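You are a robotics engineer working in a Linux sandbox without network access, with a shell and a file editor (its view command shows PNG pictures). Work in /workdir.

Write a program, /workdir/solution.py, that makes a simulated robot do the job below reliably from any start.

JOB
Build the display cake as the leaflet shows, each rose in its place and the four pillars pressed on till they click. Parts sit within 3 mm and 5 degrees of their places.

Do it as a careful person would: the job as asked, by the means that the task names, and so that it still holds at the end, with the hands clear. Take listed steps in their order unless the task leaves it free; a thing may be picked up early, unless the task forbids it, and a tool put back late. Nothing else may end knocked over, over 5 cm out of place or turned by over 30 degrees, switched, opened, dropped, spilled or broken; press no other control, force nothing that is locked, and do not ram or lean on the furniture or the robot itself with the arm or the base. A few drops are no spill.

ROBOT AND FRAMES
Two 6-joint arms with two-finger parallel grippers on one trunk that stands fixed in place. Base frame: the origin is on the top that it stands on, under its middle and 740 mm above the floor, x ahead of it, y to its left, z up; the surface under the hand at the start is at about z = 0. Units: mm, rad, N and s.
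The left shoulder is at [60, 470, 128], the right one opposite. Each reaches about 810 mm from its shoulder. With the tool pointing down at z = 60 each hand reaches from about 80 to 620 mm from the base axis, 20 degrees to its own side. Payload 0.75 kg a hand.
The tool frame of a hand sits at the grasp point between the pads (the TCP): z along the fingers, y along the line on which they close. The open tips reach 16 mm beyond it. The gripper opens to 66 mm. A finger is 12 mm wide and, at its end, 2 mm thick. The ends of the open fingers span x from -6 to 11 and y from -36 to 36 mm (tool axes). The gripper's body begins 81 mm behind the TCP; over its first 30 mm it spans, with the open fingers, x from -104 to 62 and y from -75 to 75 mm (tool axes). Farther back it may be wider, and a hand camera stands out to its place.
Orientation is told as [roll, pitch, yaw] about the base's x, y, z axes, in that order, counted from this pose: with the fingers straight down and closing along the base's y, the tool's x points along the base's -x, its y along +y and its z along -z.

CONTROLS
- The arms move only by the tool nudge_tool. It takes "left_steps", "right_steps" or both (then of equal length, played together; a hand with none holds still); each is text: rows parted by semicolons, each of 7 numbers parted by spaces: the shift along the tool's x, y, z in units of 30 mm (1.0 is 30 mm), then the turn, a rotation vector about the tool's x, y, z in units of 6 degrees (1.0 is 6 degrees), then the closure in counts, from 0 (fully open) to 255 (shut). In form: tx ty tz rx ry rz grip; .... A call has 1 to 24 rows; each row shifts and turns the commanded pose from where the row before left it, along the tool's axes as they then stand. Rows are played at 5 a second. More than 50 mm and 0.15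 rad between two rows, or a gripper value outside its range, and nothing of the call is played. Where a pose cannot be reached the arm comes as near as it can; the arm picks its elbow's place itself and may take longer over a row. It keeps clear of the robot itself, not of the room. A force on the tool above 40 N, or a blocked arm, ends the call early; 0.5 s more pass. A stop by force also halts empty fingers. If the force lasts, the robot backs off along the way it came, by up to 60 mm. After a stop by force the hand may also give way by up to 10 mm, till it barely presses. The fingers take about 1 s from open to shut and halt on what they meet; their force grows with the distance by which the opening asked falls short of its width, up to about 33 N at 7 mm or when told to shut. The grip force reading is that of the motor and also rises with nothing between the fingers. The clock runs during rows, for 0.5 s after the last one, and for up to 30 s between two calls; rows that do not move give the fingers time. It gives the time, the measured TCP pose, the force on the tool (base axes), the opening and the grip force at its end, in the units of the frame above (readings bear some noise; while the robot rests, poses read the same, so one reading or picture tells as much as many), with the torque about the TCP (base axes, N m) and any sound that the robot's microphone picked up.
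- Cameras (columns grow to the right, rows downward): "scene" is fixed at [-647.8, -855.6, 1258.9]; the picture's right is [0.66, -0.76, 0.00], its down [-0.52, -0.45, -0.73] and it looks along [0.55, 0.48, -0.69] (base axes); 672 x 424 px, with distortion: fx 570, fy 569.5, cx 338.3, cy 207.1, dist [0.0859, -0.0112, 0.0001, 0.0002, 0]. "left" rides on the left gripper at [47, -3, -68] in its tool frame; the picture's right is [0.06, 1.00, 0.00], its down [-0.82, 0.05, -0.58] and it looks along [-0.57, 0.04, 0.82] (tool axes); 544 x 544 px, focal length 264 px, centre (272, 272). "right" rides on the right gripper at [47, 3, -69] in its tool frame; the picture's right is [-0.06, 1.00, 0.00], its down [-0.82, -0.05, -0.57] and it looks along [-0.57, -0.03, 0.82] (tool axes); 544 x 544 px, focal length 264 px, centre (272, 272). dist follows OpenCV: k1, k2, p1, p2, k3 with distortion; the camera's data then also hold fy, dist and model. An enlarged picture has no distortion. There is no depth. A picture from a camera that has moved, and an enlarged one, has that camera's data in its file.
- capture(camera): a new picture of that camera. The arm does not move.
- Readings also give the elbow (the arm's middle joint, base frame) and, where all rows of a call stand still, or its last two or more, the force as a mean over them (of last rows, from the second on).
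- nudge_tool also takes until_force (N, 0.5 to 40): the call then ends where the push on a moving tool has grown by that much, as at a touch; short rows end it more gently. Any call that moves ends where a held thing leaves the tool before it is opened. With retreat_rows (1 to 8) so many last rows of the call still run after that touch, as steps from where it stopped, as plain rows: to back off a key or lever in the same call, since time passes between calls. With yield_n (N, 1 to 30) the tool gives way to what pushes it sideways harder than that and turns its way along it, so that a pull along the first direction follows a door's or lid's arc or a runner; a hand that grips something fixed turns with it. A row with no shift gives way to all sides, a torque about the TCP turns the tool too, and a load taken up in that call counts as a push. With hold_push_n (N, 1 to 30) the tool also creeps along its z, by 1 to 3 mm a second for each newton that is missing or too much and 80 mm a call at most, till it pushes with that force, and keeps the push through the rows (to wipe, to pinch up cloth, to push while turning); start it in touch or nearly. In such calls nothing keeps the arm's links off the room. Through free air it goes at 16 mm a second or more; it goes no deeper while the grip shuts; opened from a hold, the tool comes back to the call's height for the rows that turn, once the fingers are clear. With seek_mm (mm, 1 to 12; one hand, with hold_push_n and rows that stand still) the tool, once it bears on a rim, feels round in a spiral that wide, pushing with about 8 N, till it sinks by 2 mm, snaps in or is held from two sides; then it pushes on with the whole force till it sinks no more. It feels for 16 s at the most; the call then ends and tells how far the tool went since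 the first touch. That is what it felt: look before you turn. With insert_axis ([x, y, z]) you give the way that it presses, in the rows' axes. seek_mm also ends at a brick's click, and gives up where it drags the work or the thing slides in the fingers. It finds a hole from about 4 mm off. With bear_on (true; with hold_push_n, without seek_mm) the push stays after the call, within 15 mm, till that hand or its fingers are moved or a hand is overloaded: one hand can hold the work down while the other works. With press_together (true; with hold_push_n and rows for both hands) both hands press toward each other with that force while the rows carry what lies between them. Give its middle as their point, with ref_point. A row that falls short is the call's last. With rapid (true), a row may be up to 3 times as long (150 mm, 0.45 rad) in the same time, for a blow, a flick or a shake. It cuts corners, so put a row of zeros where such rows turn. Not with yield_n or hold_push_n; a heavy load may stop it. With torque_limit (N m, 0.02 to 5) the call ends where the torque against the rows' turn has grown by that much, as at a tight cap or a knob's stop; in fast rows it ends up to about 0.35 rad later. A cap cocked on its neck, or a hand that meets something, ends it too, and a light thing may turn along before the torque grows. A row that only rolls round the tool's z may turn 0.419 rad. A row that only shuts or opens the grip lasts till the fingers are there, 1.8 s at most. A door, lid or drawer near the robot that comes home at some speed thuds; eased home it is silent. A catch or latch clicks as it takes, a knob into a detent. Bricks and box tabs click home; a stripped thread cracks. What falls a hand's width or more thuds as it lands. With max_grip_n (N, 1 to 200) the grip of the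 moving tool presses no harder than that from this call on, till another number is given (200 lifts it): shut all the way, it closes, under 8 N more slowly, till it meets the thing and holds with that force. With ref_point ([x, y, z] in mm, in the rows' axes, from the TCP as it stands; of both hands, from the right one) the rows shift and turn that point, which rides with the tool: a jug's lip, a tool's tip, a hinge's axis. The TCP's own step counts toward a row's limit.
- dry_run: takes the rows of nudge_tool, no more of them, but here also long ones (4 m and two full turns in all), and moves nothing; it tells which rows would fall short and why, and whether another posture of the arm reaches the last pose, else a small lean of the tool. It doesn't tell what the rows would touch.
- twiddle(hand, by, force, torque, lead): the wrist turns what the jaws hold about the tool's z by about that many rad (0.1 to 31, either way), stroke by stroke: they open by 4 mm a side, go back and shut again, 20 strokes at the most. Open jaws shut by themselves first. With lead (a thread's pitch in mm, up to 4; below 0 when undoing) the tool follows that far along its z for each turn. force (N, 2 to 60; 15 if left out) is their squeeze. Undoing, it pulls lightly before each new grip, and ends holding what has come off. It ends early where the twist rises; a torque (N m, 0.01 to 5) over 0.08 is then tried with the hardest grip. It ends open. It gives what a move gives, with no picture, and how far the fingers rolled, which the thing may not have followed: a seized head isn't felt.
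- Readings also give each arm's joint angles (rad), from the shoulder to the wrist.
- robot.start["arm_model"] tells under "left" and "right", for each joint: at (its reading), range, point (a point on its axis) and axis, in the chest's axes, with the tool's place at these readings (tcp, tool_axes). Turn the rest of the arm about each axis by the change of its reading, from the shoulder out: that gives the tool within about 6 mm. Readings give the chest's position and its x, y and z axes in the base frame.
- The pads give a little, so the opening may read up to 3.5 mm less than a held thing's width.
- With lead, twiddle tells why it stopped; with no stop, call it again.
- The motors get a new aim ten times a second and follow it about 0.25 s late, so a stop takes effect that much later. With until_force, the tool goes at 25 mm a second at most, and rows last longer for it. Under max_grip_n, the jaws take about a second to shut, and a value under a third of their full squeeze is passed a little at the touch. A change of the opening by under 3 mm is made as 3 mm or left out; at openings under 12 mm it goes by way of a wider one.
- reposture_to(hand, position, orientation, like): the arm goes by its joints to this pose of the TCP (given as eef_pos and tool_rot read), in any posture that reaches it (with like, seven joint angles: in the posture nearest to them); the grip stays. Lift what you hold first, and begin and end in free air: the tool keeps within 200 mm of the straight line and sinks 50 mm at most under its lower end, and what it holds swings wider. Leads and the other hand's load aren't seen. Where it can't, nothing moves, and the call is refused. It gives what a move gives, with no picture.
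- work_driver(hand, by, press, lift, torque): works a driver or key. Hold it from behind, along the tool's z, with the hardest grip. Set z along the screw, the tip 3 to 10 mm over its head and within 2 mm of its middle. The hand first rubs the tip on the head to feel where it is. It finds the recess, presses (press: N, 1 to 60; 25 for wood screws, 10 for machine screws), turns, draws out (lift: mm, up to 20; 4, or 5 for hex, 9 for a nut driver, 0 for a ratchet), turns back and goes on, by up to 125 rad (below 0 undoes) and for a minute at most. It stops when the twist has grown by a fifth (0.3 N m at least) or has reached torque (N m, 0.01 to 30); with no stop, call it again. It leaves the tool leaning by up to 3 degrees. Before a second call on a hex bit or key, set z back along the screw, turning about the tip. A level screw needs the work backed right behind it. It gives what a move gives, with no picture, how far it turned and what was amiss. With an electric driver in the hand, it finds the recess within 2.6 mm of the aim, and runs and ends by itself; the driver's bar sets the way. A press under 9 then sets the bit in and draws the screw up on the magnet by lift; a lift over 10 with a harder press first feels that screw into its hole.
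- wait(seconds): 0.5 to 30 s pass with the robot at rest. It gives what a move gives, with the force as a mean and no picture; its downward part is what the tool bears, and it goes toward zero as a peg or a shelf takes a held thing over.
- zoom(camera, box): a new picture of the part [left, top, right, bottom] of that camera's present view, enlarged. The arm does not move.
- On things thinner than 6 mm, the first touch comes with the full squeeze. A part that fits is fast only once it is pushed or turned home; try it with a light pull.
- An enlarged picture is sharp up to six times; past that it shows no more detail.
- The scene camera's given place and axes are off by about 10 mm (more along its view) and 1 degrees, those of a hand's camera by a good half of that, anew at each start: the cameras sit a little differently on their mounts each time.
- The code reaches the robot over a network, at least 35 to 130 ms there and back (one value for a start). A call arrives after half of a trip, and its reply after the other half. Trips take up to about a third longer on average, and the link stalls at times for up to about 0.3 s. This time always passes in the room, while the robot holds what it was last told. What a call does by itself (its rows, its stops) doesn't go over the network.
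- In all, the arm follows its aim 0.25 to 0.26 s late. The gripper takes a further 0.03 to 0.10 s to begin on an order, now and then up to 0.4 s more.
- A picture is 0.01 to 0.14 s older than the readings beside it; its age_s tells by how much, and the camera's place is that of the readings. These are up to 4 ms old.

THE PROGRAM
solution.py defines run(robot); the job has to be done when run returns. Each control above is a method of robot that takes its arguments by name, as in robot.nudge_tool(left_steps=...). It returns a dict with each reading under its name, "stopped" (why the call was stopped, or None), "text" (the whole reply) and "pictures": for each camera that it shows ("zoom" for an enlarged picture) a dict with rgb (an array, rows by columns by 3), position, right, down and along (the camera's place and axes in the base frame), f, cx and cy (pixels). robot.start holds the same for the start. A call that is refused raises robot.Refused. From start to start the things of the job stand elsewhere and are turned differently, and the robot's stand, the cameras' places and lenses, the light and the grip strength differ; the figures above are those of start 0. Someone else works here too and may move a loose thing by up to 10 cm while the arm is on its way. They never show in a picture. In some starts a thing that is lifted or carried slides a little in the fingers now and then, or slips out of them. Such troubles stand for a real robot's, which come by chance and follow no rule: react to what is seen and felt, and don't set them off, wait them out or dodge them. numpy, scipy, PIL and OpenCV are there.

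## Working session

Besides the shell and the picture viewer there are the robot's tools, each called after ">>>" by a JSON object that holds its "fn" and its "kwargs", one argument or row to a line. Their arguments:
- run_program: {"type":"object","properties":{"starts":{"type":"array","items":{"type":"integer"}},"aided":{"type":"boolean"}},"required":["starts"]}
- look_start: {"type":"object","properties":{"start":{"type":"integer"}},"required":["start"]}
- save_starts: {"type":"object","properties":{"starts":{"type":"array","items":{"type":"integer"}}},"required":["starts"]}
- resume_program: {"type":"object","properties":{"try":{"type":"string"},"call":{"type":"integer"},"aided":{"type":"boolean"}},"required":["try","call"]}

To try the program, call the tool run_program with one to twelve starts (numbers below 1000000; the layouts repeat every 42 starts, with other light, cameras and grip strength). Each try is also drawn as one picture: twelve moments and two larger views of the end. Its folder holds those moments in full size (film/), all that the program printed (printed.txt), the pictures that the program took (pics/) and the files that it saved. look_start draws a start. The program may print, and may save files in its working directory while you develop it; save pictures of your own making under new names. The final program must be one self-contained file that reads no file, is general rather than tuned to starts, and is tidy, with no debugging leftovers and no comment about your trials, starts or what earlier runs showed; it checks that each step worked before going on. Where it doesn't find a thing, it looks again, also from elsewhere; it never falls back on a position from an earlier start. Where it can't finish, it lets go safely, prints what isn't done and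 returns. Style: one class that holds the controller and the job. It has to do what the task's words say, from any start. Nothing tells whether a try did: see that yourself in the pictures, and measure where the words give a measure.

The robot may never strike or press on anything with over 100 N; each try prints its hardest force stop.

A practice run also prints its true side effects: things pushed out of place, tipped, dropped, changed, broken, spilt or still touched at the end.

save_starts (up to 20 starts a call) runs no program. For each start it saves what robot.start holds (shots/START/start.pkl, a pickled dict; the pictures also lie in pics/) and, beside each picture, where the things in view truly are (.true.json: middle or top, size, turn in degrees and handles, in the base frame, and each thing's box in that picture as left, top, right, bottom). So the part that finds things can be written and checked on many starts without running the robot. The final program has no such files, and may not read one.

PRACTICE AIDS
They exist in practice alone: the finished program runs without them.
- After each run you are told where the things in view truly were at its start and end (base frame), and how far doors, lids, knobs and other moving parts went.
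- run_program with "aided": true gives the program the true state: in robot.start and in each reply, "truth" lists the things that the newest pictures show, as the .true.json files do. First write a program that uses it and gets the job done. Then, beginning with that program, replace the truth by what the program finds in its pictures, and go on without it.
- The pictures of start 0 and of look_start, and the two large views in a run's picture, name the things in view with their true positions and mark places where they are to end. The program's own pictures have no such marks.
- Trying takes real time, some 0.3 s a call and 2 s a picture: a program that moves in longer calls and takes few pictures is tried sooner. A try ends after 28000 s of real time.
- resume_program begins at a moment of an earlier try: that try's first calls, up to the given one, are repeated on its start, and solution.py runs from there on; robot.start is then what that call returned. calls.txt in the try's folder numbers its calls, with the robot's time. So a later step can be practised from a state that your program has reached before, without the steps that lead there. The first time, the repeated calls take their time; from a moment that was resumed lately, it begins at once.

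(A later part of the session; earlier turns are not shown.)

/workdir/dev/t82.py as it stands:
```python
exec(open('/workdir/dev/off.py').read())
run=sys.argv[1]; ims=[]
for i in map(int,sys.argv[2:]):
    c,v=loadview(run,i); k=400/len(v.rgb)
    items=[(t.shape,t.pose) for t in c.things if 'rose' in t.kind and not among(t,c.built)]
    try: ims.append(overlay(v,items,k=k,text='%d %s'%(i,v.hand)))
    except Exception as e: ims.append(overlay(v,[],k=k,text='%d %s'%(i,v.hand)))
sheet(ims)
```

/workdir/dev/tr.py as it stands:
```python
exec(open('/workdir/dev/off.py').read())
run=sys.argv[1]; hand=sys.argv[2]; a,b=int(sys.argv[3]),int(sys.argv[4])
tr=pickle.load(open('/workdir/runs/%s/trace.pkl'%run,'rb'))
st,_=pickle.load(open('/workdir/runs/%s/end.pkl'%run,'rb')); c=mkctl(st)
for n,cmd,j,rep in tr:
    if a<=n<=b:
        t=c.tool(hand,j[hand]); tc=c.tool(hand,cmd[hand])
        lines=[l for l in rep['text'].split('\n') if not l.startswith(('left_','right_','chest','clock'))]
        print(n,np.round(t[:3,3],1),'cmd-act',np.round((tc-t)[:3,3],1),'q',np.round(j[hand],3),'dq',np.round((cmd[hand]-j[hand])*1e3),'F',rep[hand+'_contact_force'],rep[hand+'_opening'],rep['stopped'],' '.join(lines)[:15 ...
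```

View /workdir/runs/039_start1018/film.png

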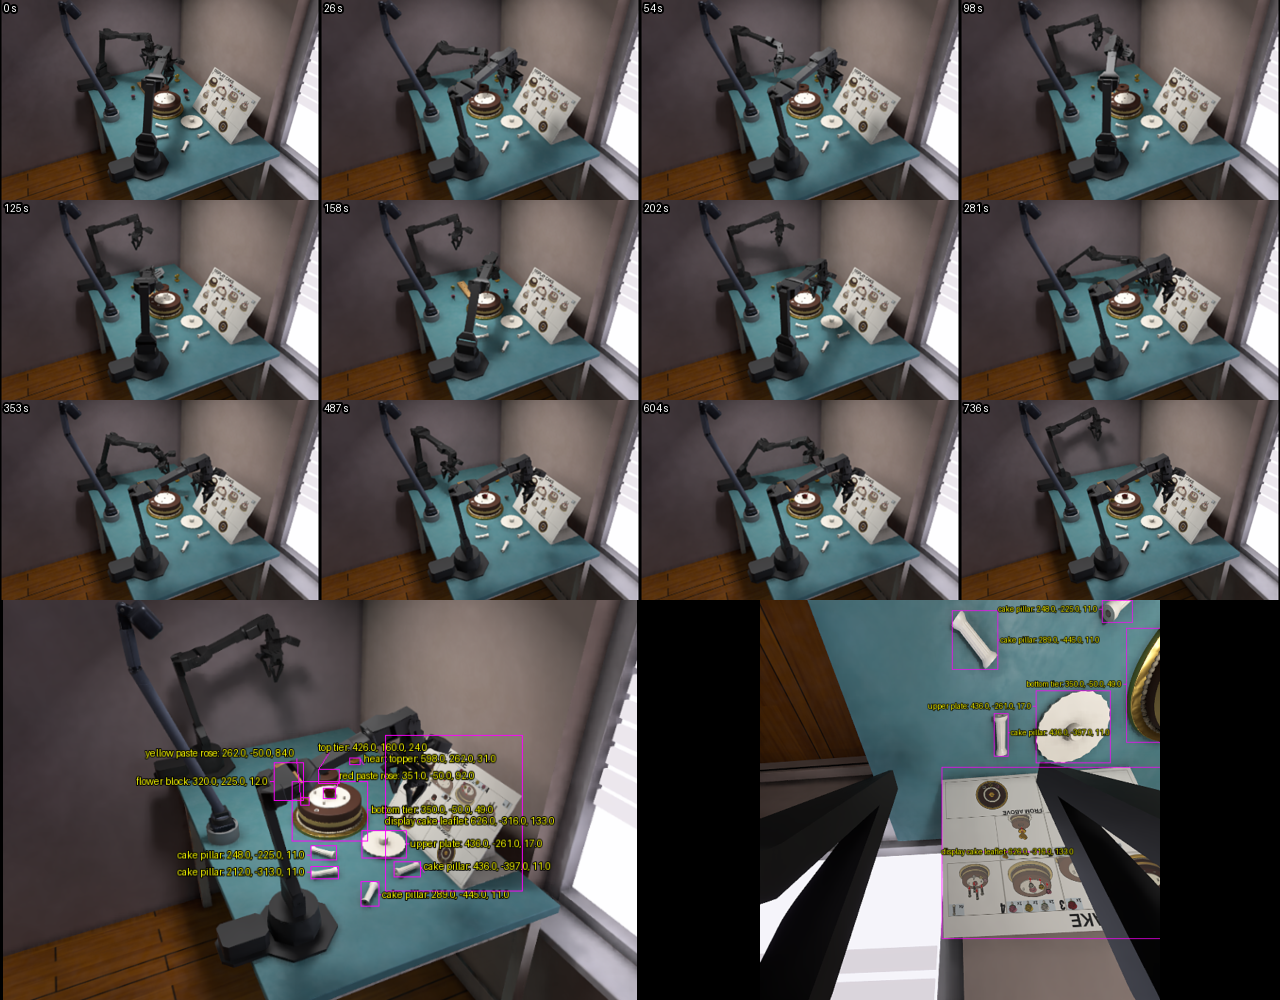

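```bash
cd /workdir && python dev/tr.py 039_start1018 right 366 384 | cut -c1-170; echo; python dev/tr.py 039_start1027 left 118 126 | cut -c1-170; echo;  python dev/tr.py 039_start1027 right 418 427 | cut -c1-170; sed -n '/===== red rose/,/add red rose/p' runs/039_start1024/log.txt | cut -c1-200; python dev/t82.py 039_start1018 86 87 88 91 103 105
```

```text
366 [ 359.2 -470.5  328.9] cmd-act [0.8 0.5 1.1] q [ 0.01 -0.15  1.4  -0.04  1.92 -0.03] dq [ 13.   5.  -9. -18.   6.  13.] F [-1.4, -0.7, -0.9] 66.0 None left joints all
367 [ 358.9 -470.6  328.6] cmd-act [1.1 0.6 1.4] q [ 0.01 -0.15  1.4  -0.04  1.92 -0.02] dq [ 15.   4. -10. -20.   4.   7.] F [-3.0, 0.0, -2.9] 44.0 None right joints all
369 [531.4 -17.9 115. ] cmd-act [-171.4 -452.1  215. ] q [ 0.74  0.82  0.76  0.11  1.1  -0.36] dq [-715. -964.  631. -167.  822.  346.] F [-6.1, -4.0, -0.7] 44.0 None rig
370 [534.5 -15.5  90.4] cmd-act [-0.1 -1.9 24.4] q [ 0.74  0.83  0.82  0.12  1.01 -0.38] dq [ -1.  -7. -71. -12.  84.  15.] F [0.3, 0.6, 1.5] 44.0 None right joints allow
371 [534.1 -15.2  90. ] cmd-act [ 0.3 -2.3 -5.3] q [ 0.74  0.83  0.82  0.12  1.01 -0.39] dq [-1.  3.  9. -8. -4.  4.] F [0.8, 0.9, 1.0] 44.0 None 
373 [534.2 -16.8  58.6] cmd-act [ 0.2 -0.6 26.1] q [ 0.74  0.86  0.87  0.12  0.95 -0.39] dq [ -1. -25. -38.  -4.  56.   9.] F [-3.2, -2.7, 0.6] 44.0 None right joints all
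374 [534.6 -16.5  47.3] cmd-act [-1.8 -1.   6.1] q [ 0.74  0.88  0.88  0.12  0.93 -0.4 ] dq [  1. -10.  -5.  -4.  21.   8.] F [1.0, 0.8, 1.6] 44.0 None right joints allow
375 [534.1 -16.   41.6] cmd-act [-1.1 -1.8 -0. ] q [ 0.74  0.88  0.89  0.12  0.92 -0.4 ] dq [ 0. -4.  5. -6.  6.  2.] F [0.0, 0.1, 1.5] 44.0 None right joints allow a tur
376 [533.9 -16.7  36.6] cmd-act [-0.4 -1.8 -0.6] q [ 0.74  0.88  0.91  0.13  0.89 -0.41] dq [-1. -3.  6. -4.  2.  7.] F [3.8, 4.6, 0.6] 44.0 None right joints allow a tur
377 [534.3 -17.4  37.5] cmd-act [ 0.8 -1.4  6.6] q [ 0.74  0.88  0.9   0.12  0.9  -0.4 ] dq [ -2. -20.  20.   2. -15.  -7.] F [-1.2, -0.9, -0.8] 44.0 None right joints al
378 [534.1 -16.2  38.8] cmd-act [ 2.3 -1.  11.5] q [ 0.74  0.88  0.9   0.13  0.9  -0.4 ] dq [ -1. -21.   6. -10.  -5.   2.] F [-0.9, 0.6, -1.8] 44.0 None right joints all
379 [534.1 -17.   38.7] cmd-act [ 2.2 -0.2 12.6] q [ 0.74  0.88  0.9   0.13  0.9  -0.41] dq [ -1. -22.   6.  -6.  -6.  10.] F [5.8, 4.7, -1.3] 44.0 None right joints allo
380 [534.1 -17.1  38.7] cmd-act [ 1.3 -2.2  9.6] q [ 0.74  0.88  0.9   0.13  0.9  -0.41] dq [ -1. -24.  18. -12. -10.   6.] F [5.2, 3.7, -0.3] 44.0 None 
381 [534.1 -17.3  38.9] cmd-act [ 1.4 -2.   9.3] q [ 0.74  0.88  0.9   0.13  0.9  -0.41] dq [ -1. -23.  16. -11.  -9.   6.] F [3.6, 3.2, -0.4] 0.0 None right joints allow
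382 [534.2 -17.3  39.1] cmd-act [ 1.3 -2.   9.1] q [ 0.74  0.88  0.9   0.13  0.9  -0.41] dq [ -1. -23.  17. -11. -10.   6.] F [4.4, 3.3, -1.7] 44.2 None right joints allo
383 [534.2 -18.2  77.7] cmd-act [  1.2  -1.  -29.4] q [ 0.74  0.86  0.81  0.11  1.02 -0.38] dq [  -1.    2.  104.    9. -131.  -28.] F [4.0, 3.9, -2.0] 44.2 None right jo
384 [533.6 -19.4  97.3] cmd-act [2.1 1.3 1.2] q [ 0.74  0.85  0.75  0.1   1.1  -0.36] dq [  0. -32.  70.   4. -84. -18.] F [1.2, 1.3, -1.7] 44.2 None right joints allow a

119 [455.8 263.5 119.4] cmd-act [-77.4 -53.8  31.4] q [ 0.48  0.52  1.21  0.    1.69 -1.31] dq [ 143. -159.  150.  132.   -5. 1482.] F [-5.2, 3.2, -0.2] 65.9 None left jo
120 [456.1 263.4 119.5] cmd-act [4.6 0.6 1.2] q [ 0.48  0.52  1.21  0.    1.69 -1.31] dq [  0.  10. -21. -14.   6.   1.] F [-5.2, 1.5, -0.7] 65.9 None 
122 [457.3 263.1 119.6] cmd-act [3.4 0.9 1.1] q [ 0.48  0.52  1.2   0.    1.69 -1.31] dq [  0.   7. -15. -13.   5.   1.] F [-5.8, 3.1, -1.3] 52.9 None left joints allow a
124 [423.2 198.7  92.6] cmd-act [37.5 65.2 28.1] q [0.45 0.26 1.76 0.53 0.99 1.02] dq [   31.   268.  -571.  -546.   712. -2329.] F [5.7, -2.6, -1.6] 52.9 None left joint
125 [418.4 201.4  93.9] cmd-act [ 6.5 -1.2  5.7] q [0.44 0.15 1.97 0.73 0.72 1.9 ] dq [  11.   92. -212. -210.  263. -863.] F [4.9, -1.3, -0.6] 52.9 None left joints allo
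126 [419.3 200.5  74.9] cmd-act [ 0.1  2.2 24.5] q [0.44 0.18 2.01 0.81 0.65 1.8 ] dq [ -0. -47. -37. -91.  64. 109.] F [0.6, -0.4, 2.6] 52.9 None left joints allow a tur

418 [ 257.2 -359.9   95.3] cmd-act [-68.6  37.3  27.7] q [ 1.12 -0.35  2.59 -0.79  1.13 -1.05] dq [-189.  151. -375.  734.  412. 1976.] F [1.7, 2.4, -0.7] 32.9 None right
419 [ 257.5 -358.4   68.1] cmd-act [-2.1 -1.9 26.5] q [ 1.12 -0.27  2.64 -0.86  1.03 -0.94] dq [   8.  -87.  -43.   61.  103. -122.] F [-1.0, 1.0, 2.4] 32.9 None right jo
420 [ 257.3 -360.7   65.2] cmd-act [-1.9  0.4 -0.6] q [ 1.12 -0.26  2.64 -0.87  1.03 -0.92] dq [ 7.  0. -0.  8.  3. -7.] F [0.5, 0.0, 1.9] 32.9 None right joints allow a 
421 [ 257.2 -360.9   65. ] cmd-act [-3.2 -2.2 -3. ] q [ 1.12 -0.26  2.65 -0.87  1.03 -0.93] dq [10.  9.  6.  7.  6. -4.] F [0.5, 0.8, 2.0] 32.9 None 
423 [ 255.7 -360.    41.6] cmd-act [-1.7 -3.1 20.4] q [ 1.12 -0.17  2.67 -0.92  0.95 -0.81] dq [   5.  -82.  -23.   64.   80. -116.] F [-0.9, 0.7, 3.1] 32.9 None right jo
424 [ 254.8 -359.7   28.6] cmd-act [-2.  -2.2  9.9] q [ 1.13 -0.11  2.69 -0.97  0.92 -0.73] dq [  1. -47.  -9.  51.  38. -83.] F [0.4, 1.5, 2.6] 32.9 None right joints al
425 [ 255.  -359.8   26.3] cmd-act [-2.1 -2.3 -1.6] q [ 1.13 -0.1   2.69 -0.98  0.91 -0.72] dq [  3.   7.   2.  11.   6. -16.] F [0.1, 1.1, 2.3] 32.9 None right hand out 
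426 [ 253.9 -362.    61.1] cmd-act [  1.1   2.2 -34.7] q [ 1.13 -0.24  2.65 -0.86  1.03 -0.92] dq [  -0.  145.   41. -119. -121.  198.] F [-0.1, -0.7, -3.4] 32.9 None rig
427 [ 258.9 -287.6  147.3] cmd-act [ -2.1 -71.2 -79.5] q [ 1.06 -0.25  2.19 -0.45  1.31 -0.86] dq [  60.  -18.  452. -407. -278.  -78.] F [-0.5, -1.6, -1.7] 32.9 None rig
[112 233 v32] ===== red rose
[119 244 v34]   found top tier [536.4 217.5  -0.1] tilt 0.3 az 97 head -3.4
[119 244 v34] inspect [536.4 217.5  -0.1] tilt 0.3 az 97 head -3.4 
[122 248 v35]   found pink rose [543.5  -7.2  -0.1] tilt 0.1 az -77 head -1.8
[122 248 v35] inspect [543.5  -7.2  -0.1] tilt 0.1 az -77 head -1.8 
[128 257 v37]   found red rose [410.3 202.2  18.5] tilt 90.7 az 155 head -26.8
[128 257 v37] inspect [410.3 202.2  18.5] tilt 90.7 az 155 head -26.8 
[130 262 v37] plan ('left', False, 37.0, 53.0, 2.81, 'grip', '[-9.  0. 29.] tilt 90.0 az -0 head -0.0', 'target', '[477.8 425.7  20.7] tilt 90.0 az -100 head -100.0') 
[140 274 v38] pick (True, 35.3, 4.0) 
[140 274 v38] > put_down [477.8 425.7  20.7] tilt 90.0 az -100 head -100.0
[142 276 v39] in hand True 0.92 moved [ 0.1 -0.7 -0.1  0.2 -0.4  0.2] open 35.3
[146 284 v40] in hand True 0.94 moved [ 6.4  0.   0.3  0.1 -6.8 -0.2] open 35.3
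[147 287 v40] NOTE stopped in row 4 (left hand): the held thing left the tool; the commanded pose is now the measured one ['stopped in row 4 (left hand): the held thing left the tool; the commanded po
[147 287 v40] put_down None 
[147 287 v40] GIVE UP left 14.6
[152 294 v41]   found red rose [453.1 309.7  -0. ] tilt 0.1 az -173 head 14.7
[158 302 v43]   found red rose [456.7 282.8   2.6] tilt 53.9 az 83 head 82.8
[158 302 v43] inspect [456.7 282.8   2.6] tilt 53.9 az 83 head 82.8 
[165 312 v45]   found red rose [456.  283.    2.8] tilt 54.0 az 81 head 81.3
[165 312 v45] inspect [456.  283.    2.8] tilt 54.0 az 81 head 81.3 
[167 316 v45] plan ('left', True, 37.0, 53.0, 1.73, 'grip', '[-5.4  0.  39.5] tilt 130.0 az 0 head 180.0', 'target', '[351. -49.  70.] tilt 0.0 az -103 head -119.7') 
[178 329 v46] NOTE stopped in row 4 (left hand): the held thing left the tool; the commanded pose is now the measured one ['stopped in row 4 (left hand): the held thing left the tool; the commanded po
[178 329 v46] pick (True, 24.8, 0.0) 
[178 329 v46] in hand False 0.89 moved [-0.  0.  0. -0. -0. -0.] open 24.8
[178 329 v46] fit_part None 
[178 329 v46] GIVE UP left 24.8
[183 336 v47]   found red rose [433.7 293.9  20.7] tilt 90.3 az 82 head -98.1
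[189 345 v49]   found red rose [434.4 293.7  18.9] tilt 89.7 az 83 head 83.4
[189 345 v49] inspect [434.4 293.7  18.9] tilt 89.7 az 83 head 83.4 
[191 348 v49] plan ('left', True, 37.0, 53.0, 2.12, 'grip', '[-5.4  0.  39.5] tilt 130.0 az 0 head 180.0', 'target', '[351. -49.  70.] tilt 0.0 az -103 head -119.7') 
[202 364 v50] pick (True, 35.6, 5.5) 
[204 365 v51] in hand True 0.94 moved [ 0.8  0.8 -0.   0.1  0.2 -0.1] open 35.6
[204 365 v51] turn changed -120
[209 379 v52] in hand True 0.83 moved [-0.1 -0.   0.   0.1  0.1 -0.7] open 35.6
[214 384 v55] over cake q=0.86 at [ 4.5  3.6 42.6] lean [-0.3 -0.5] head -120.0 surprise [-0.4  0.1  0.  -0.3 -0.5 -0.1] cake moved [0.6 0.6 0.1]
[214 384 v55] watch ('left', 'right') 
[219 388 v57] over cake q=0.77 at [ 0.4  0.9 25. ] lean [-0.9 -0.7] head -120.4 surprise [-0.4  0.1  0.   0.5  0.7  0. ] cake moved [-0.   0.1  0. ]
[226 393 v59] over cake q=0.77 at [-0.7  0.  20.9] lean [0.2 0.2] head -120.0 surprise [-0.1 -0.1 -0.  -0.1 -0.3  0. ] cake moved [ 0.2  0.2 -0. ]
[237 403 v59] lower (0.1, array([ 0.2,  0.8,  0.1, -0.1, -0.5,  0.4]), array([ 6. , -5.9,  3.4])) 
[240 404 v61] over cake q=0.74 at [ 0.4 -0.   0.3] lean [ 0.3 -0. ] head -119.8 surprise [ 0.2  0.   0.1 -0.1  0.4 -0.1] cake moved [-0.1 -0.5  0. ]
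[240 404 v61] insert True 
[240 404 v61] fit_part ('left', 'right') 
[245 409 v63] over cake q=0.87 at [ 0.2 -0.2  0.4] lean [0.6 0. ] head -119.7 surprise [ 0.1 -0.2  0.1 -0.2 -0.2  0.1] cake moved [0.  0.2 0. ]
[245 409 v63] add red rose TrueTraceback (most recent call last):
  File "/workdir/dev/t82.py", line 4, in <module>
    c,v=loadview(run,i); k=400/len(v.rgb)
        ~~~~~~~~^^^^^^^
  File "<string>", line 13, in loadview
FileNotFoundError: [Errno 2] No such file or directory: '/workdir/runs/039_start1018/views/105.pkl'
```

View /workdir/v/a.png

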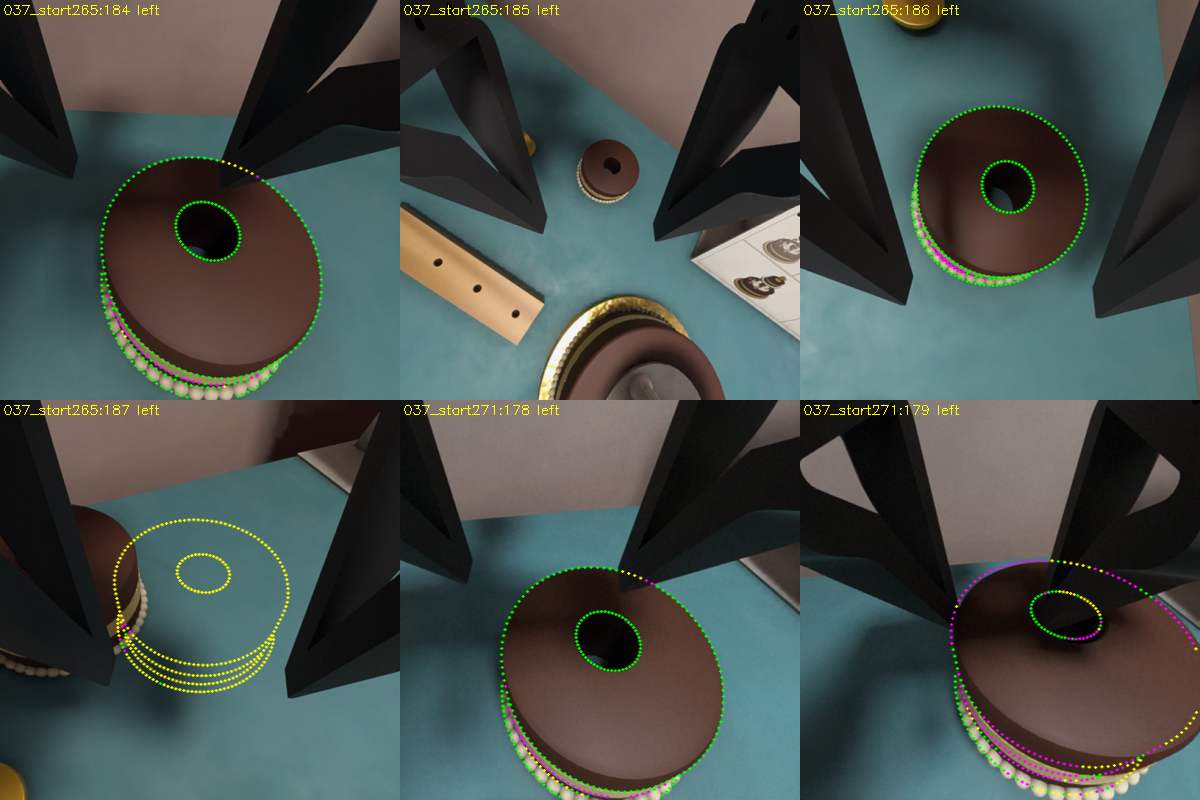

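```bash
cd /workdir && python dev/t82.py 039_start1018 86 87 88 91 102 104; sed -n '/===== red rose/,/add red rose/p' runs/039_start1027/log.txt | cut -c1-200 | head -20;  sed -n '/===== white rose/,/add white rose/p' runs/039_start1027/log.txt | cut -c1-200 | head -8; grep -n "white rose" runs/039_start1027/log.txt | head -5
```

```text
[114 232 v32] ===== red rose
[121 242 v34]   found red rose [431.7 165.7  18.4] tilt 89.7 az 108 head 105.1
[121 242 v34] inspect [431.7 165.7  18.4] tilt 89.7 az 108 head 105.1 
[123 246 v34] plan ('left', True, 37.0, 53.0, 3.72, 'grip', '[-5.7  0.  39. ] tilt 125.0 az 0 head 180.0', 'target', '[354.2 -49.7  70. ] tilt 0.0 az 65 head -120.0') 
[124 252 v34] NOTE None ['heard: thud']
[135 264 v35] pick (True, 35.1, 4.3) 
[137 266 v36] in hand True 0.99 moved [ 0.3  0.3 -0.3 -0.   0.5 -0.1] open 35.1
[137 266 v36] turn changed -120
[143 280 v37] in hand True 0.99 moved [-0.2 -0.   0.  -0.   0.1 -0.4] open 35.1
[149 286 v40] over cake q=0.96 at [ 2.2  2.6 46.7] lean [-0.3 -0.4] head -119.9 surprise [-0.3 -0.   0.1 -0.2 -0.2 -0.1] cake moved [-0.1 -0.3  0. ]
[149 286 v40] watch ('left', 'right') 
[153 289 v42] over cake q=0.89 at [ 1.2  0.5 26.7] lean [-0.6 -0.4] head -119.4 surprise [ 0.4 -0.1  0.1  0.2  0.   0.1] cake moved [-0.2 -0.1 -0. ]
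[160 294 v44] over cake q=0.90 at [-0.3 -0.1 19.7] lean [ 0.1 -0.1] head -120.1 surprise [-0.5  0.2 -0.1 -0.1  0.2  0.1] cake moved [0.2 0.2 0. ]
[167 300 v44] lower (0.8, array([-0.3,  0. ,  0.8, -0.1,  0.1, -0.1]), array([ 1.3, -0.4,  2.4])) 
[170 301 v46] over cake q=0.69 at [0.5 0.6 0.1] lean [-0.6 -0.8] head -120.3 surprise [-0.6  0.  -0.3  0.3  0.9 -0.2] cake moved [-0.1 -0.  -0.1]
[170 301 v46] insert True 
[170 301 v46] fit_part ('left', 'right') 
[175 305 v48] over cake q=0.83 at [ 0.1 -0.1  0.2] lean [-0.3  0.1] head -120.4 surprise [ 0.8 -0.1  0.2  0.2 -1.  -0. ] cake moved [-0.1  0.   0.1]
[175 305 v48] add red rose True
[305 463 v82] ===== white rose
[313 476 v84]   found white rose [499.4 258.3  14.1] tilt 90.4 az -18 head 161.8
[313 476 v84] inspect [499.4 258.3  14.1] tilt 90.4 az -18 head 161.8 
[315 482 v84] plan ('left', False, 28.0, 44.0, 10.05, 'grip', '[-11.   0.  26.] tilt 90.0 az 0 head 180.0', 'target', '[410.3 183.8  15.5] tilt 90.0 az 60 head 60.0') 
[328 498 v85] pick (True, 26.5, 4.9) 
[328 498 v85] > put_down [410.3 183.8  15.5] tilt 90.0 az 60 head 60.0
[330 499 v86] in hand True 0.98 moved [-1.8 -0.5 -1.1  0.1  1.7  6.6] open 26.5
[334 506 v87] in hand True 0.96 moved [-0.4  0.1 -0.2  0.   0.  -5.7] open 26.5
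19:[111 199 v31]    white rose [456. 270.  18.] [455.6 269.9  -0. ] tilt 0.0 az 151 head -0.8
21:[114 232 v32] read_leaflet ['pink rose', 'yellow rose', 'white rose'] 
63:[246 389 v66]   lost white rose [456.1 270.   -0. ] tilt 0.0 az 126 head 3.4
65:[246 389 v66]   found white rose [499.4 258.1  14.1] tilt 90.2 az -18 head 167.6
67:[253 404 v68]   found white rose [499.4 258.3  14.6] tilt 90.6 az -19 head 162.5
```

View /workdir/v/a.png

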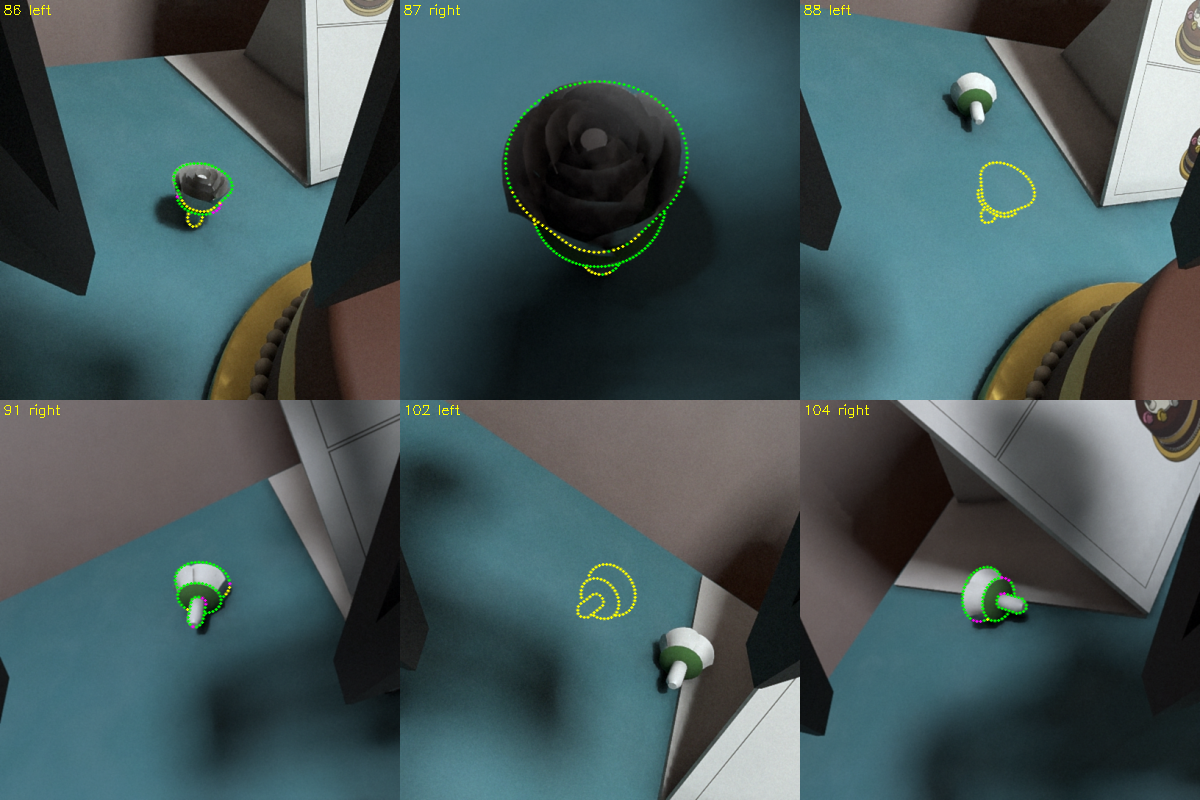

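```bash
cd /workdir && wc -l src/*.py solution.py && diff -rq src src_c; cmp solution.py final_c.py && echo same; cat src/b_shapes.py
```

```text
   166 src/a_geometry.py
   226 src/b_shapes.py
   180 src/c_vision.py
   271 src/d_finding.py
   380 src/e_motion.py
   156 src/f_survey.py
   492 src/g_handling.py
    83 src/h_job.py
     2 src/z_run.py
  1956 solution.py
  3912 total
same
# -------------------------------------------------------------------- shapes
# A shape is a list of convex pieces of one colour each. Its frame has the
# origin under its middle and z up, as the thing stands in the finished cake.


def piece(colour, points, is_round=False, slack=0.0):
    """A convex piece; slack is how far (mm) the real outline strays from it."""
    points = np.asarray(points, float)
    low, high = points.min(0), points.max(0)
    return Record(colour=colour, points=points, middle=(low + high) / 2, half=(high - low) / 2,
                  is_round=is_round, slack=slack)


def lathe(colour, profile, at=(0.0, 0.0), slack=0.0):
    """A round piece from its profile of (radius, height) pairs."""
    angle = np.arange(64) * 2 * np.pi / 64
    rings = [np.stack([at[0] + r * np.cos(angle), at[1] + r * np.sin(angle), z + 0 * angle], 1) for r, z in profile]
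    return piece(colour, np.vstack(rings), True, slack)


def box(colour, xs, ys, zs):
    return piece(colour, list(itertools.product(xs, ys, zs)))


def rose_shape(colour, size):
    """A rose: stem, calyx and head, the last two scaled to its size."""
    def scaled(profile):
        return [(r * size, STEM + z * size) for r, z in profile]
    return [lathe("white", [(2.2, 0), (4.0, 3.1), (4.0, STEM)]),
            lathe("green", scaled([(10.8, 0), (16, 3.25)]), slack=0.1),
            lathe(colour, scaled([(12.9, 3.25), (20.7, 19.7), (14, 24.7), (5, 27)]), slack=1.3)]


def rose_crown(rose):
    """A rose of which only the top of the head, from its widest ring on, is looked for."""
    head = rose[-1]
    radii, heights = length(head.points[:, :2]), head.points[:, Z]
    widest = heights[radii.argmax()]
    return [piece("none", np.vstack([rose[1].points, head.points[heights <= widest]])),
            piece(head.colour, head.points[heights >= widest], True, head.slack)]


def heart_half(side):
    lobe = [(11.1 + 11.25 * np.cos(a), 50.4 + 11.25 * np.sin(a)) for a in np.arange(-50, 161, 15) * DEG]
    return piece("gold", [(x, side * y, z) for y, z in [(0, 22.5), (0, 50), *lobe] for x in (-6, 6)], slack=0.2)


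def finger_shape(opening):
    """The two fingers, in the tool frame."""
    sections = ((17, 6.5, 0, 2), (-60, 30, 7, 26), (-76, 30, 8, 28))
    return [piece("none", [(x, side * (opening / 2 + out), z) for z, half, *outs in sections
                           for x in (-half, half) for out in outs]) for side in (-1, 1)]


STEM, BLOCK_TOP = 16.0, 24.0
TIER_TOP, PLATE_TOP, PLATE_RADIUS, SOCKET_RING = 82.0, 86.0, 67.95, 87.0
PILLAR_HEIGHT, PIN, UPPER_PLATE, TOP_TIER, PLUG = 75.0, 8.0, 4.0, 48.0, 11.0
PEGS = [(x, y) for x in (36.0, -36.0) for y in (36.0, -36.0)]
SOCKETS = [(-SOCKET_RING * np.cos(a * DEG), SOCKET_RING * np.sin(a * DEG)) for a in (38, 0, -38)]
SMALL_ROSES = ("pink rose", "yellow rose", "white rose")

SHAPES = {
    "bottom tier": [lathe("board", [(124.75, 11.1)], slack=0.4),
                    lathe("none", [(114, 12), (114, 23)]),
                    lathe("brown", [(105.05, 23), (105.05, 78.7), (104.6, 80.3), (103.5, 81.4), (101.9, 81.8)]),
                    lathe("white", [(PLATE_RADIUS, PLATE_TOP)]),
                    lathe("hole", [(4.45, PLATE_TOP + 0.01)])]
    + [lathe("white", [(7.6, TIER_TOP + 0.75)], at) for at in SOCKETS]
    + [lathe("pearl", [(3.95, PLATE_TOP), (3.95, 96), (2.9, 98)], at, slack=0.1) for at in PEGS],
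    "red rose": rose_shape("red", 1.0),
    **{kind: rose_shape(kind.split()[0], 0.75) for kind in SMALL_ROSES},
    "pillar": [lathe("white", [(12.5, 0), (12.5, 5), (9, 10.9)]),
               lathe("white", [(9, 10.9), (7.5, 63.8)], slack=0.1),
               lathe("white", [(7.5, 63.8), (11, 69.8), (11, PILLAR_HEIGHT)])],
    "upper plate": [lathe("ivory", [(66.8, PIN), (66.8, PIN + UPPER_PLATE)], slack=0.8),
                    lathe("pearl", [(14.25, PIN + UPPER_PLATE), (14.25, 32), (13, 34)], slack=0.1)]
    + [lathe("ivory", [(2.5, 0), (4, 2), (4, PIN)], at) for at in PEGS],
    "top tier": [lathe("pearl", [(50.6, 0), (52.7, 0.9), (53.6, 3), (52.7, 5.1), (50.6, 6)], slack=0.5),
                 lathe("brown", [(50, 6), (50, 18.2)], slack=0.2),
                 lathe("gold", [(50.4, 18.2), (50.4, 30.3)]),
                 lathe("brown", [(50, 30.3), (50, 44.3), (48.9, 46.9), (46.3, TOP_TIER)]),
                 lathe("hole", [(15, TOP_TIER + 0.01)], slack=0.5)],
    "topper": [lathe("gold", [(13.3, 0), (14.6, 2), (14.6, PLUG)]),
               lathe("gold", [(20.9, PLUG), (20.9, 13.7), (19.9, 14.7)]),
               lathe("gold", [(5.5, 14.7), (3.5, 26)]), heart_half(1), heart_half(-1)],
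    "block": [box("wood", (-28, 28), (-120, 120), (0, BLOCK_TOP))],
    "leaflet": [box("white", (0, 1), (-210, 210), (4, 297)),
                piece("none", [(x, y, z) for x, z in ((1, 4), (1, 297), (240, 122)) for y in (-212, 212)])],
}

LEAFLET_LEAN = 27 * DEG
# The level tops on which a part may come to lie: their heights over each thing's origin, and their radii.
TOPS = {"bottom tier": (TIER_TOP + 2, 110), "upper plate": (PIN + UPPER_PLATE, 70), "top tier": (TOP_TIER, 50),
        "block": (BLOCK_TOP, 120)}

# The loose things: how many there are, their main colour, the tilts (degrees)
# at which they can rest, the usual one first, and the turn about their axis after which they look alike.
LOOSE = {
    "block": Record(count=1, colour="wood", tilts=(0,), period=180),
    "upper plate": Record(count=1, colour="white", tilts=(0, 45), period=0),
    "top tier": Record(count=1, colour="brown", tilts=(0,), period=0),
    "topper": Record(count=1, colour="gold", tilts=(0, 108), period=180),
    "pillar": Record(count=4, colour="white", tilts=(91, 0, 180), period=0),
    "red rose": Record(count=1, colour="red", tilts=(90, 180, 138, 55, 0), period=0),
    **{kind: Record(count=1, colour=kind.split()[0], tilts=(0, 55, 90, 138, 180), period=0) for kind in SMALL_ROSES},
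}
# The least and the most x and y of the room in front of the trunk in which the hands work.
WORK_AREA = np.array([(-50.0, -560.0), (600.0, 560.0)])
# The trunk and the arms' bases, and the room that is kept clear until the table has been seen.
FIXTURES = [lathe("none", [(48, 0), (48, 800)])] + [lathe("none", [(radius, 0), (radius, height)], SHOULDER[hand][:2])
                                                    for hand in HANDS for radius, height in ((111, 36), (80, 160))]
UNKNOWN_TABLE = [box("none", (-100, 700), (-700, 700), (0, 125))]
UNKNOWN_LEAFLET = [box("none", (0, 200), (-700, 700), (0, 310))]


def depth_outside(solid, points):
    """Distance of points (in the shape's frame) from a piece's bounding box or cylinder."""
    offset = abs(points - solid.middle)
    over = offset - solid.half
    if solid.is_round:
        over = np.stack([length(offset[..., :2]) - solid.half[X], over[..., Z]], -1)
    return length(np.maximum(over, 0)) + np.minimum(over.max(-1), 0)


def shape_balls(shape):
    """Small balls on a shape's corners, to check it for collisions while it is carried."""
    points = np.vstack([p.points[::4 if p.half[X] > 30 else 8 if p.is_round else 1] for p in shape])
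    return np.c_[points, np.zeros(len(points))]


def corners(shape):
    return np.vstack([p.points for p in shape])


def middle_of(shape, pose):
    points = corners(shape)
    return carry(pose, [(points.min(0) + points.max(0)) / 2])[0]


def span_of(shape):
    return np.ptp(corners(shape), axis=0).max()


def resting(kind, tilt):
    """Poses in which a thing rests at a tilt on a level surface, with its middle over the origin."""
    shape, pose = SHAPES[kind], turn(Y, tilt * DEG)
    pose = shift(-middle_of(shape, pose)[X], 0, -carry(pose, corners(shape))[:, Z].min()) @ pose
    return turn(Z, np.arange(0, 360 if tilt % 180 else LOOSE[kind].period or 1, 20) * DEG) @ pose


def thing(kind, pose, shape=None, score=1.0, is_sure=True):
    return Record(kind=kind, pose=pose, shape=shape or SHAPES[kind], score=score, is_sure=is_sure)


def merged(things, frame):
    """Things as one shape in a frame."""
    return [piece(p.colour, carry(inverse(frame) @ item.pose, p.points), p.is_round, p.slack)
            for item in things for p in item.shape]


# --------------------------------------------------------------------- grips

# The room left beside a part by the open fingers, and how high a part is lifted and is held over its seat.
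FINGER_ROOM, TIGHT_ROOM, LIFT, HOVER = 8.0, 4.0, 45.0, 28.0
# Leans of the fingers from a part's axis, and turns about it (degrees).
ACROSS = (90, -90, 75, 105, -75, -105, 60, 120, -60, -120, 135, -135, 45, -45)
ALONG = (180, 0, 155, -155, 25, -25)
COARSE, FINE = range(0, 360, 15), range(0, 360, 5)


def grips(width, heights, leans, backs, spins=COARSE, aside=0.0, skews=(0,), room=FINGER_ROOM, is_final=True,
          is_weak=False):
    """A family of ways to hold a part, each with one tool pose (in the part's frame) for each spin about its axis.

    The fingers cross the part's axis at a height, leaning from it with the camera on the lower side, drawn back
    by some mm and rolled by a skew. The first values are preferred. Final grips leave the part free to be fitted;
    weak ones are only for a cake that stands too far out for the others.
    """
    height, lean, back, skew = (values[:, None] for values in grid(heights, leans, backs, skews))
    ranks = grid(range(len(heights)), np.minimum(range(len(leans)), 4), range(len(backs)), 12 * np.not_equal(skews, 0))
    return Record(width=width, opening=min(width + 2 * room, FULL_OPENING), is_final=is_final, is_weak=is_weak,
                  costs=0.25 * sum(ranks) + FINGER_ROOM - room,
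                  tools=turn(Z, np.array(spins) * DEG) @ shift(0, aside, height) @ turn(Y, -lean * DEG) @ DOWN
                  @ shift(z=-back) @ turn(Z, skew * DEG))


def rose_grips(width, height, backs, size):
    """Ways to shift a rose on the table: by its head, also in tight places and askew, or from end to end."""
    return [grips(width, (height,), ACROSS + ALONG, backs, room=room, is_final=False)
            for room in (FINGER_ROOM, TIGHT_ROOM)] + [
        grips(1.07 * width, (height,), ACROSS, backs[:1], skews=(35, -35), room=7.5, is_final=False),
        grips(size, (size / 2,), (90, -90), backs, FINE, skews=(90, -90), room=6, is_final=False)]


def wall_grips(rise, leans, is_weak=False):
    """Ways to hold the top tier by its wall. The more the finger in its hole leans, the worse it holds."""
    return [grips(40, (TOP_TIER + rise,), leans, (5,), aside=aside, is_weak=is_weak) for aside in (30.5, -30.5)]


DRAG_GRIPS = wall_grips(4, (25, 35, 45, 55))
# For each part: the tilts at which it is put down on the table, how deep it goes into its seat, the turn after
# which it fits again, how hard it is squeezed, the elevations from which it is watched, and its grips.
HANDLING = {
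    "red rose": Record(rests=(90,), depth=STEM, period=15, squeeze=6, watch=(8, 35), grips=[
        grips(37, (35,), (50, 45, 55, 40, 30, 20), (7,)), *rose_grips(37, 29, (6, 9), 42)]),
    **{kind: Record(rests=(90, 55, 0), depth=STEM, period=15, squeeze=6, watch=(8, 35), grips=[
        grips(28, (32,), (40, 45, 30, 50, 20), (9,)), *rose_grips(28, 26, (8, 11), 36)]) for kind in SMALL_ROSES},
    "pillar": Record(rests=(91,), depth=12, period=15, squeeze=200, watch=(8, 35), grips=[
        grips(17, (43, 36), (50, 55, 45, 60, 40), (10,)),
        *(grips(17, (36, 27, 48), ACROSS, (10, 13), FINE, room=room, is_final=False)
          for room in (FINGER_ROOM, TIGHT_ROOM)),
        grips(19, (58, 17), ACROSS, (10, 13), FINE, room=TIGHT_ROOM + 1, is_final=False),
        grips(19, (36, 27, 48), ACROSS, (10,), skews=(30, -30), is_final=False)]),
    "upper plate": Record(rests=(0,), depth=PIN, period=90, squeeze=200, watch=(-2, 2), grips=[
        grips(28.5, (28,), (25, 35, 15, 45), (7,))]),
    "top tier": Record(rests=(0,), depth=22, period=15, squeeze=6, watch=(8, 35), grips=[
        *wall_grips(0, (15, 20)), *wall_grips(1, (25, 30, 35), is_weak=True)]),
    "topper": Record(rests=(0,), depth=PLUG, period=180, squeeze=15, watch=(8, 35), grips=[
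        grips(12, (45,), (45, 55, 35, 65, 25), (6,), (90, 270)),
        grips(12, (45,), (0, -25, -45, -65, 90, -90), (6,), (90, 270), is_final=False),
        grips(44.7, (50.4,), (65, -65, 55, -55, 45, -45, 80, -80, 108, -108, 135, -135), (9, 12), (0, 180),
              is_final=False),
        grips(41.8, (13,), ACROSS, (9, 12), (0, 180), is_final=False)]),
}
```

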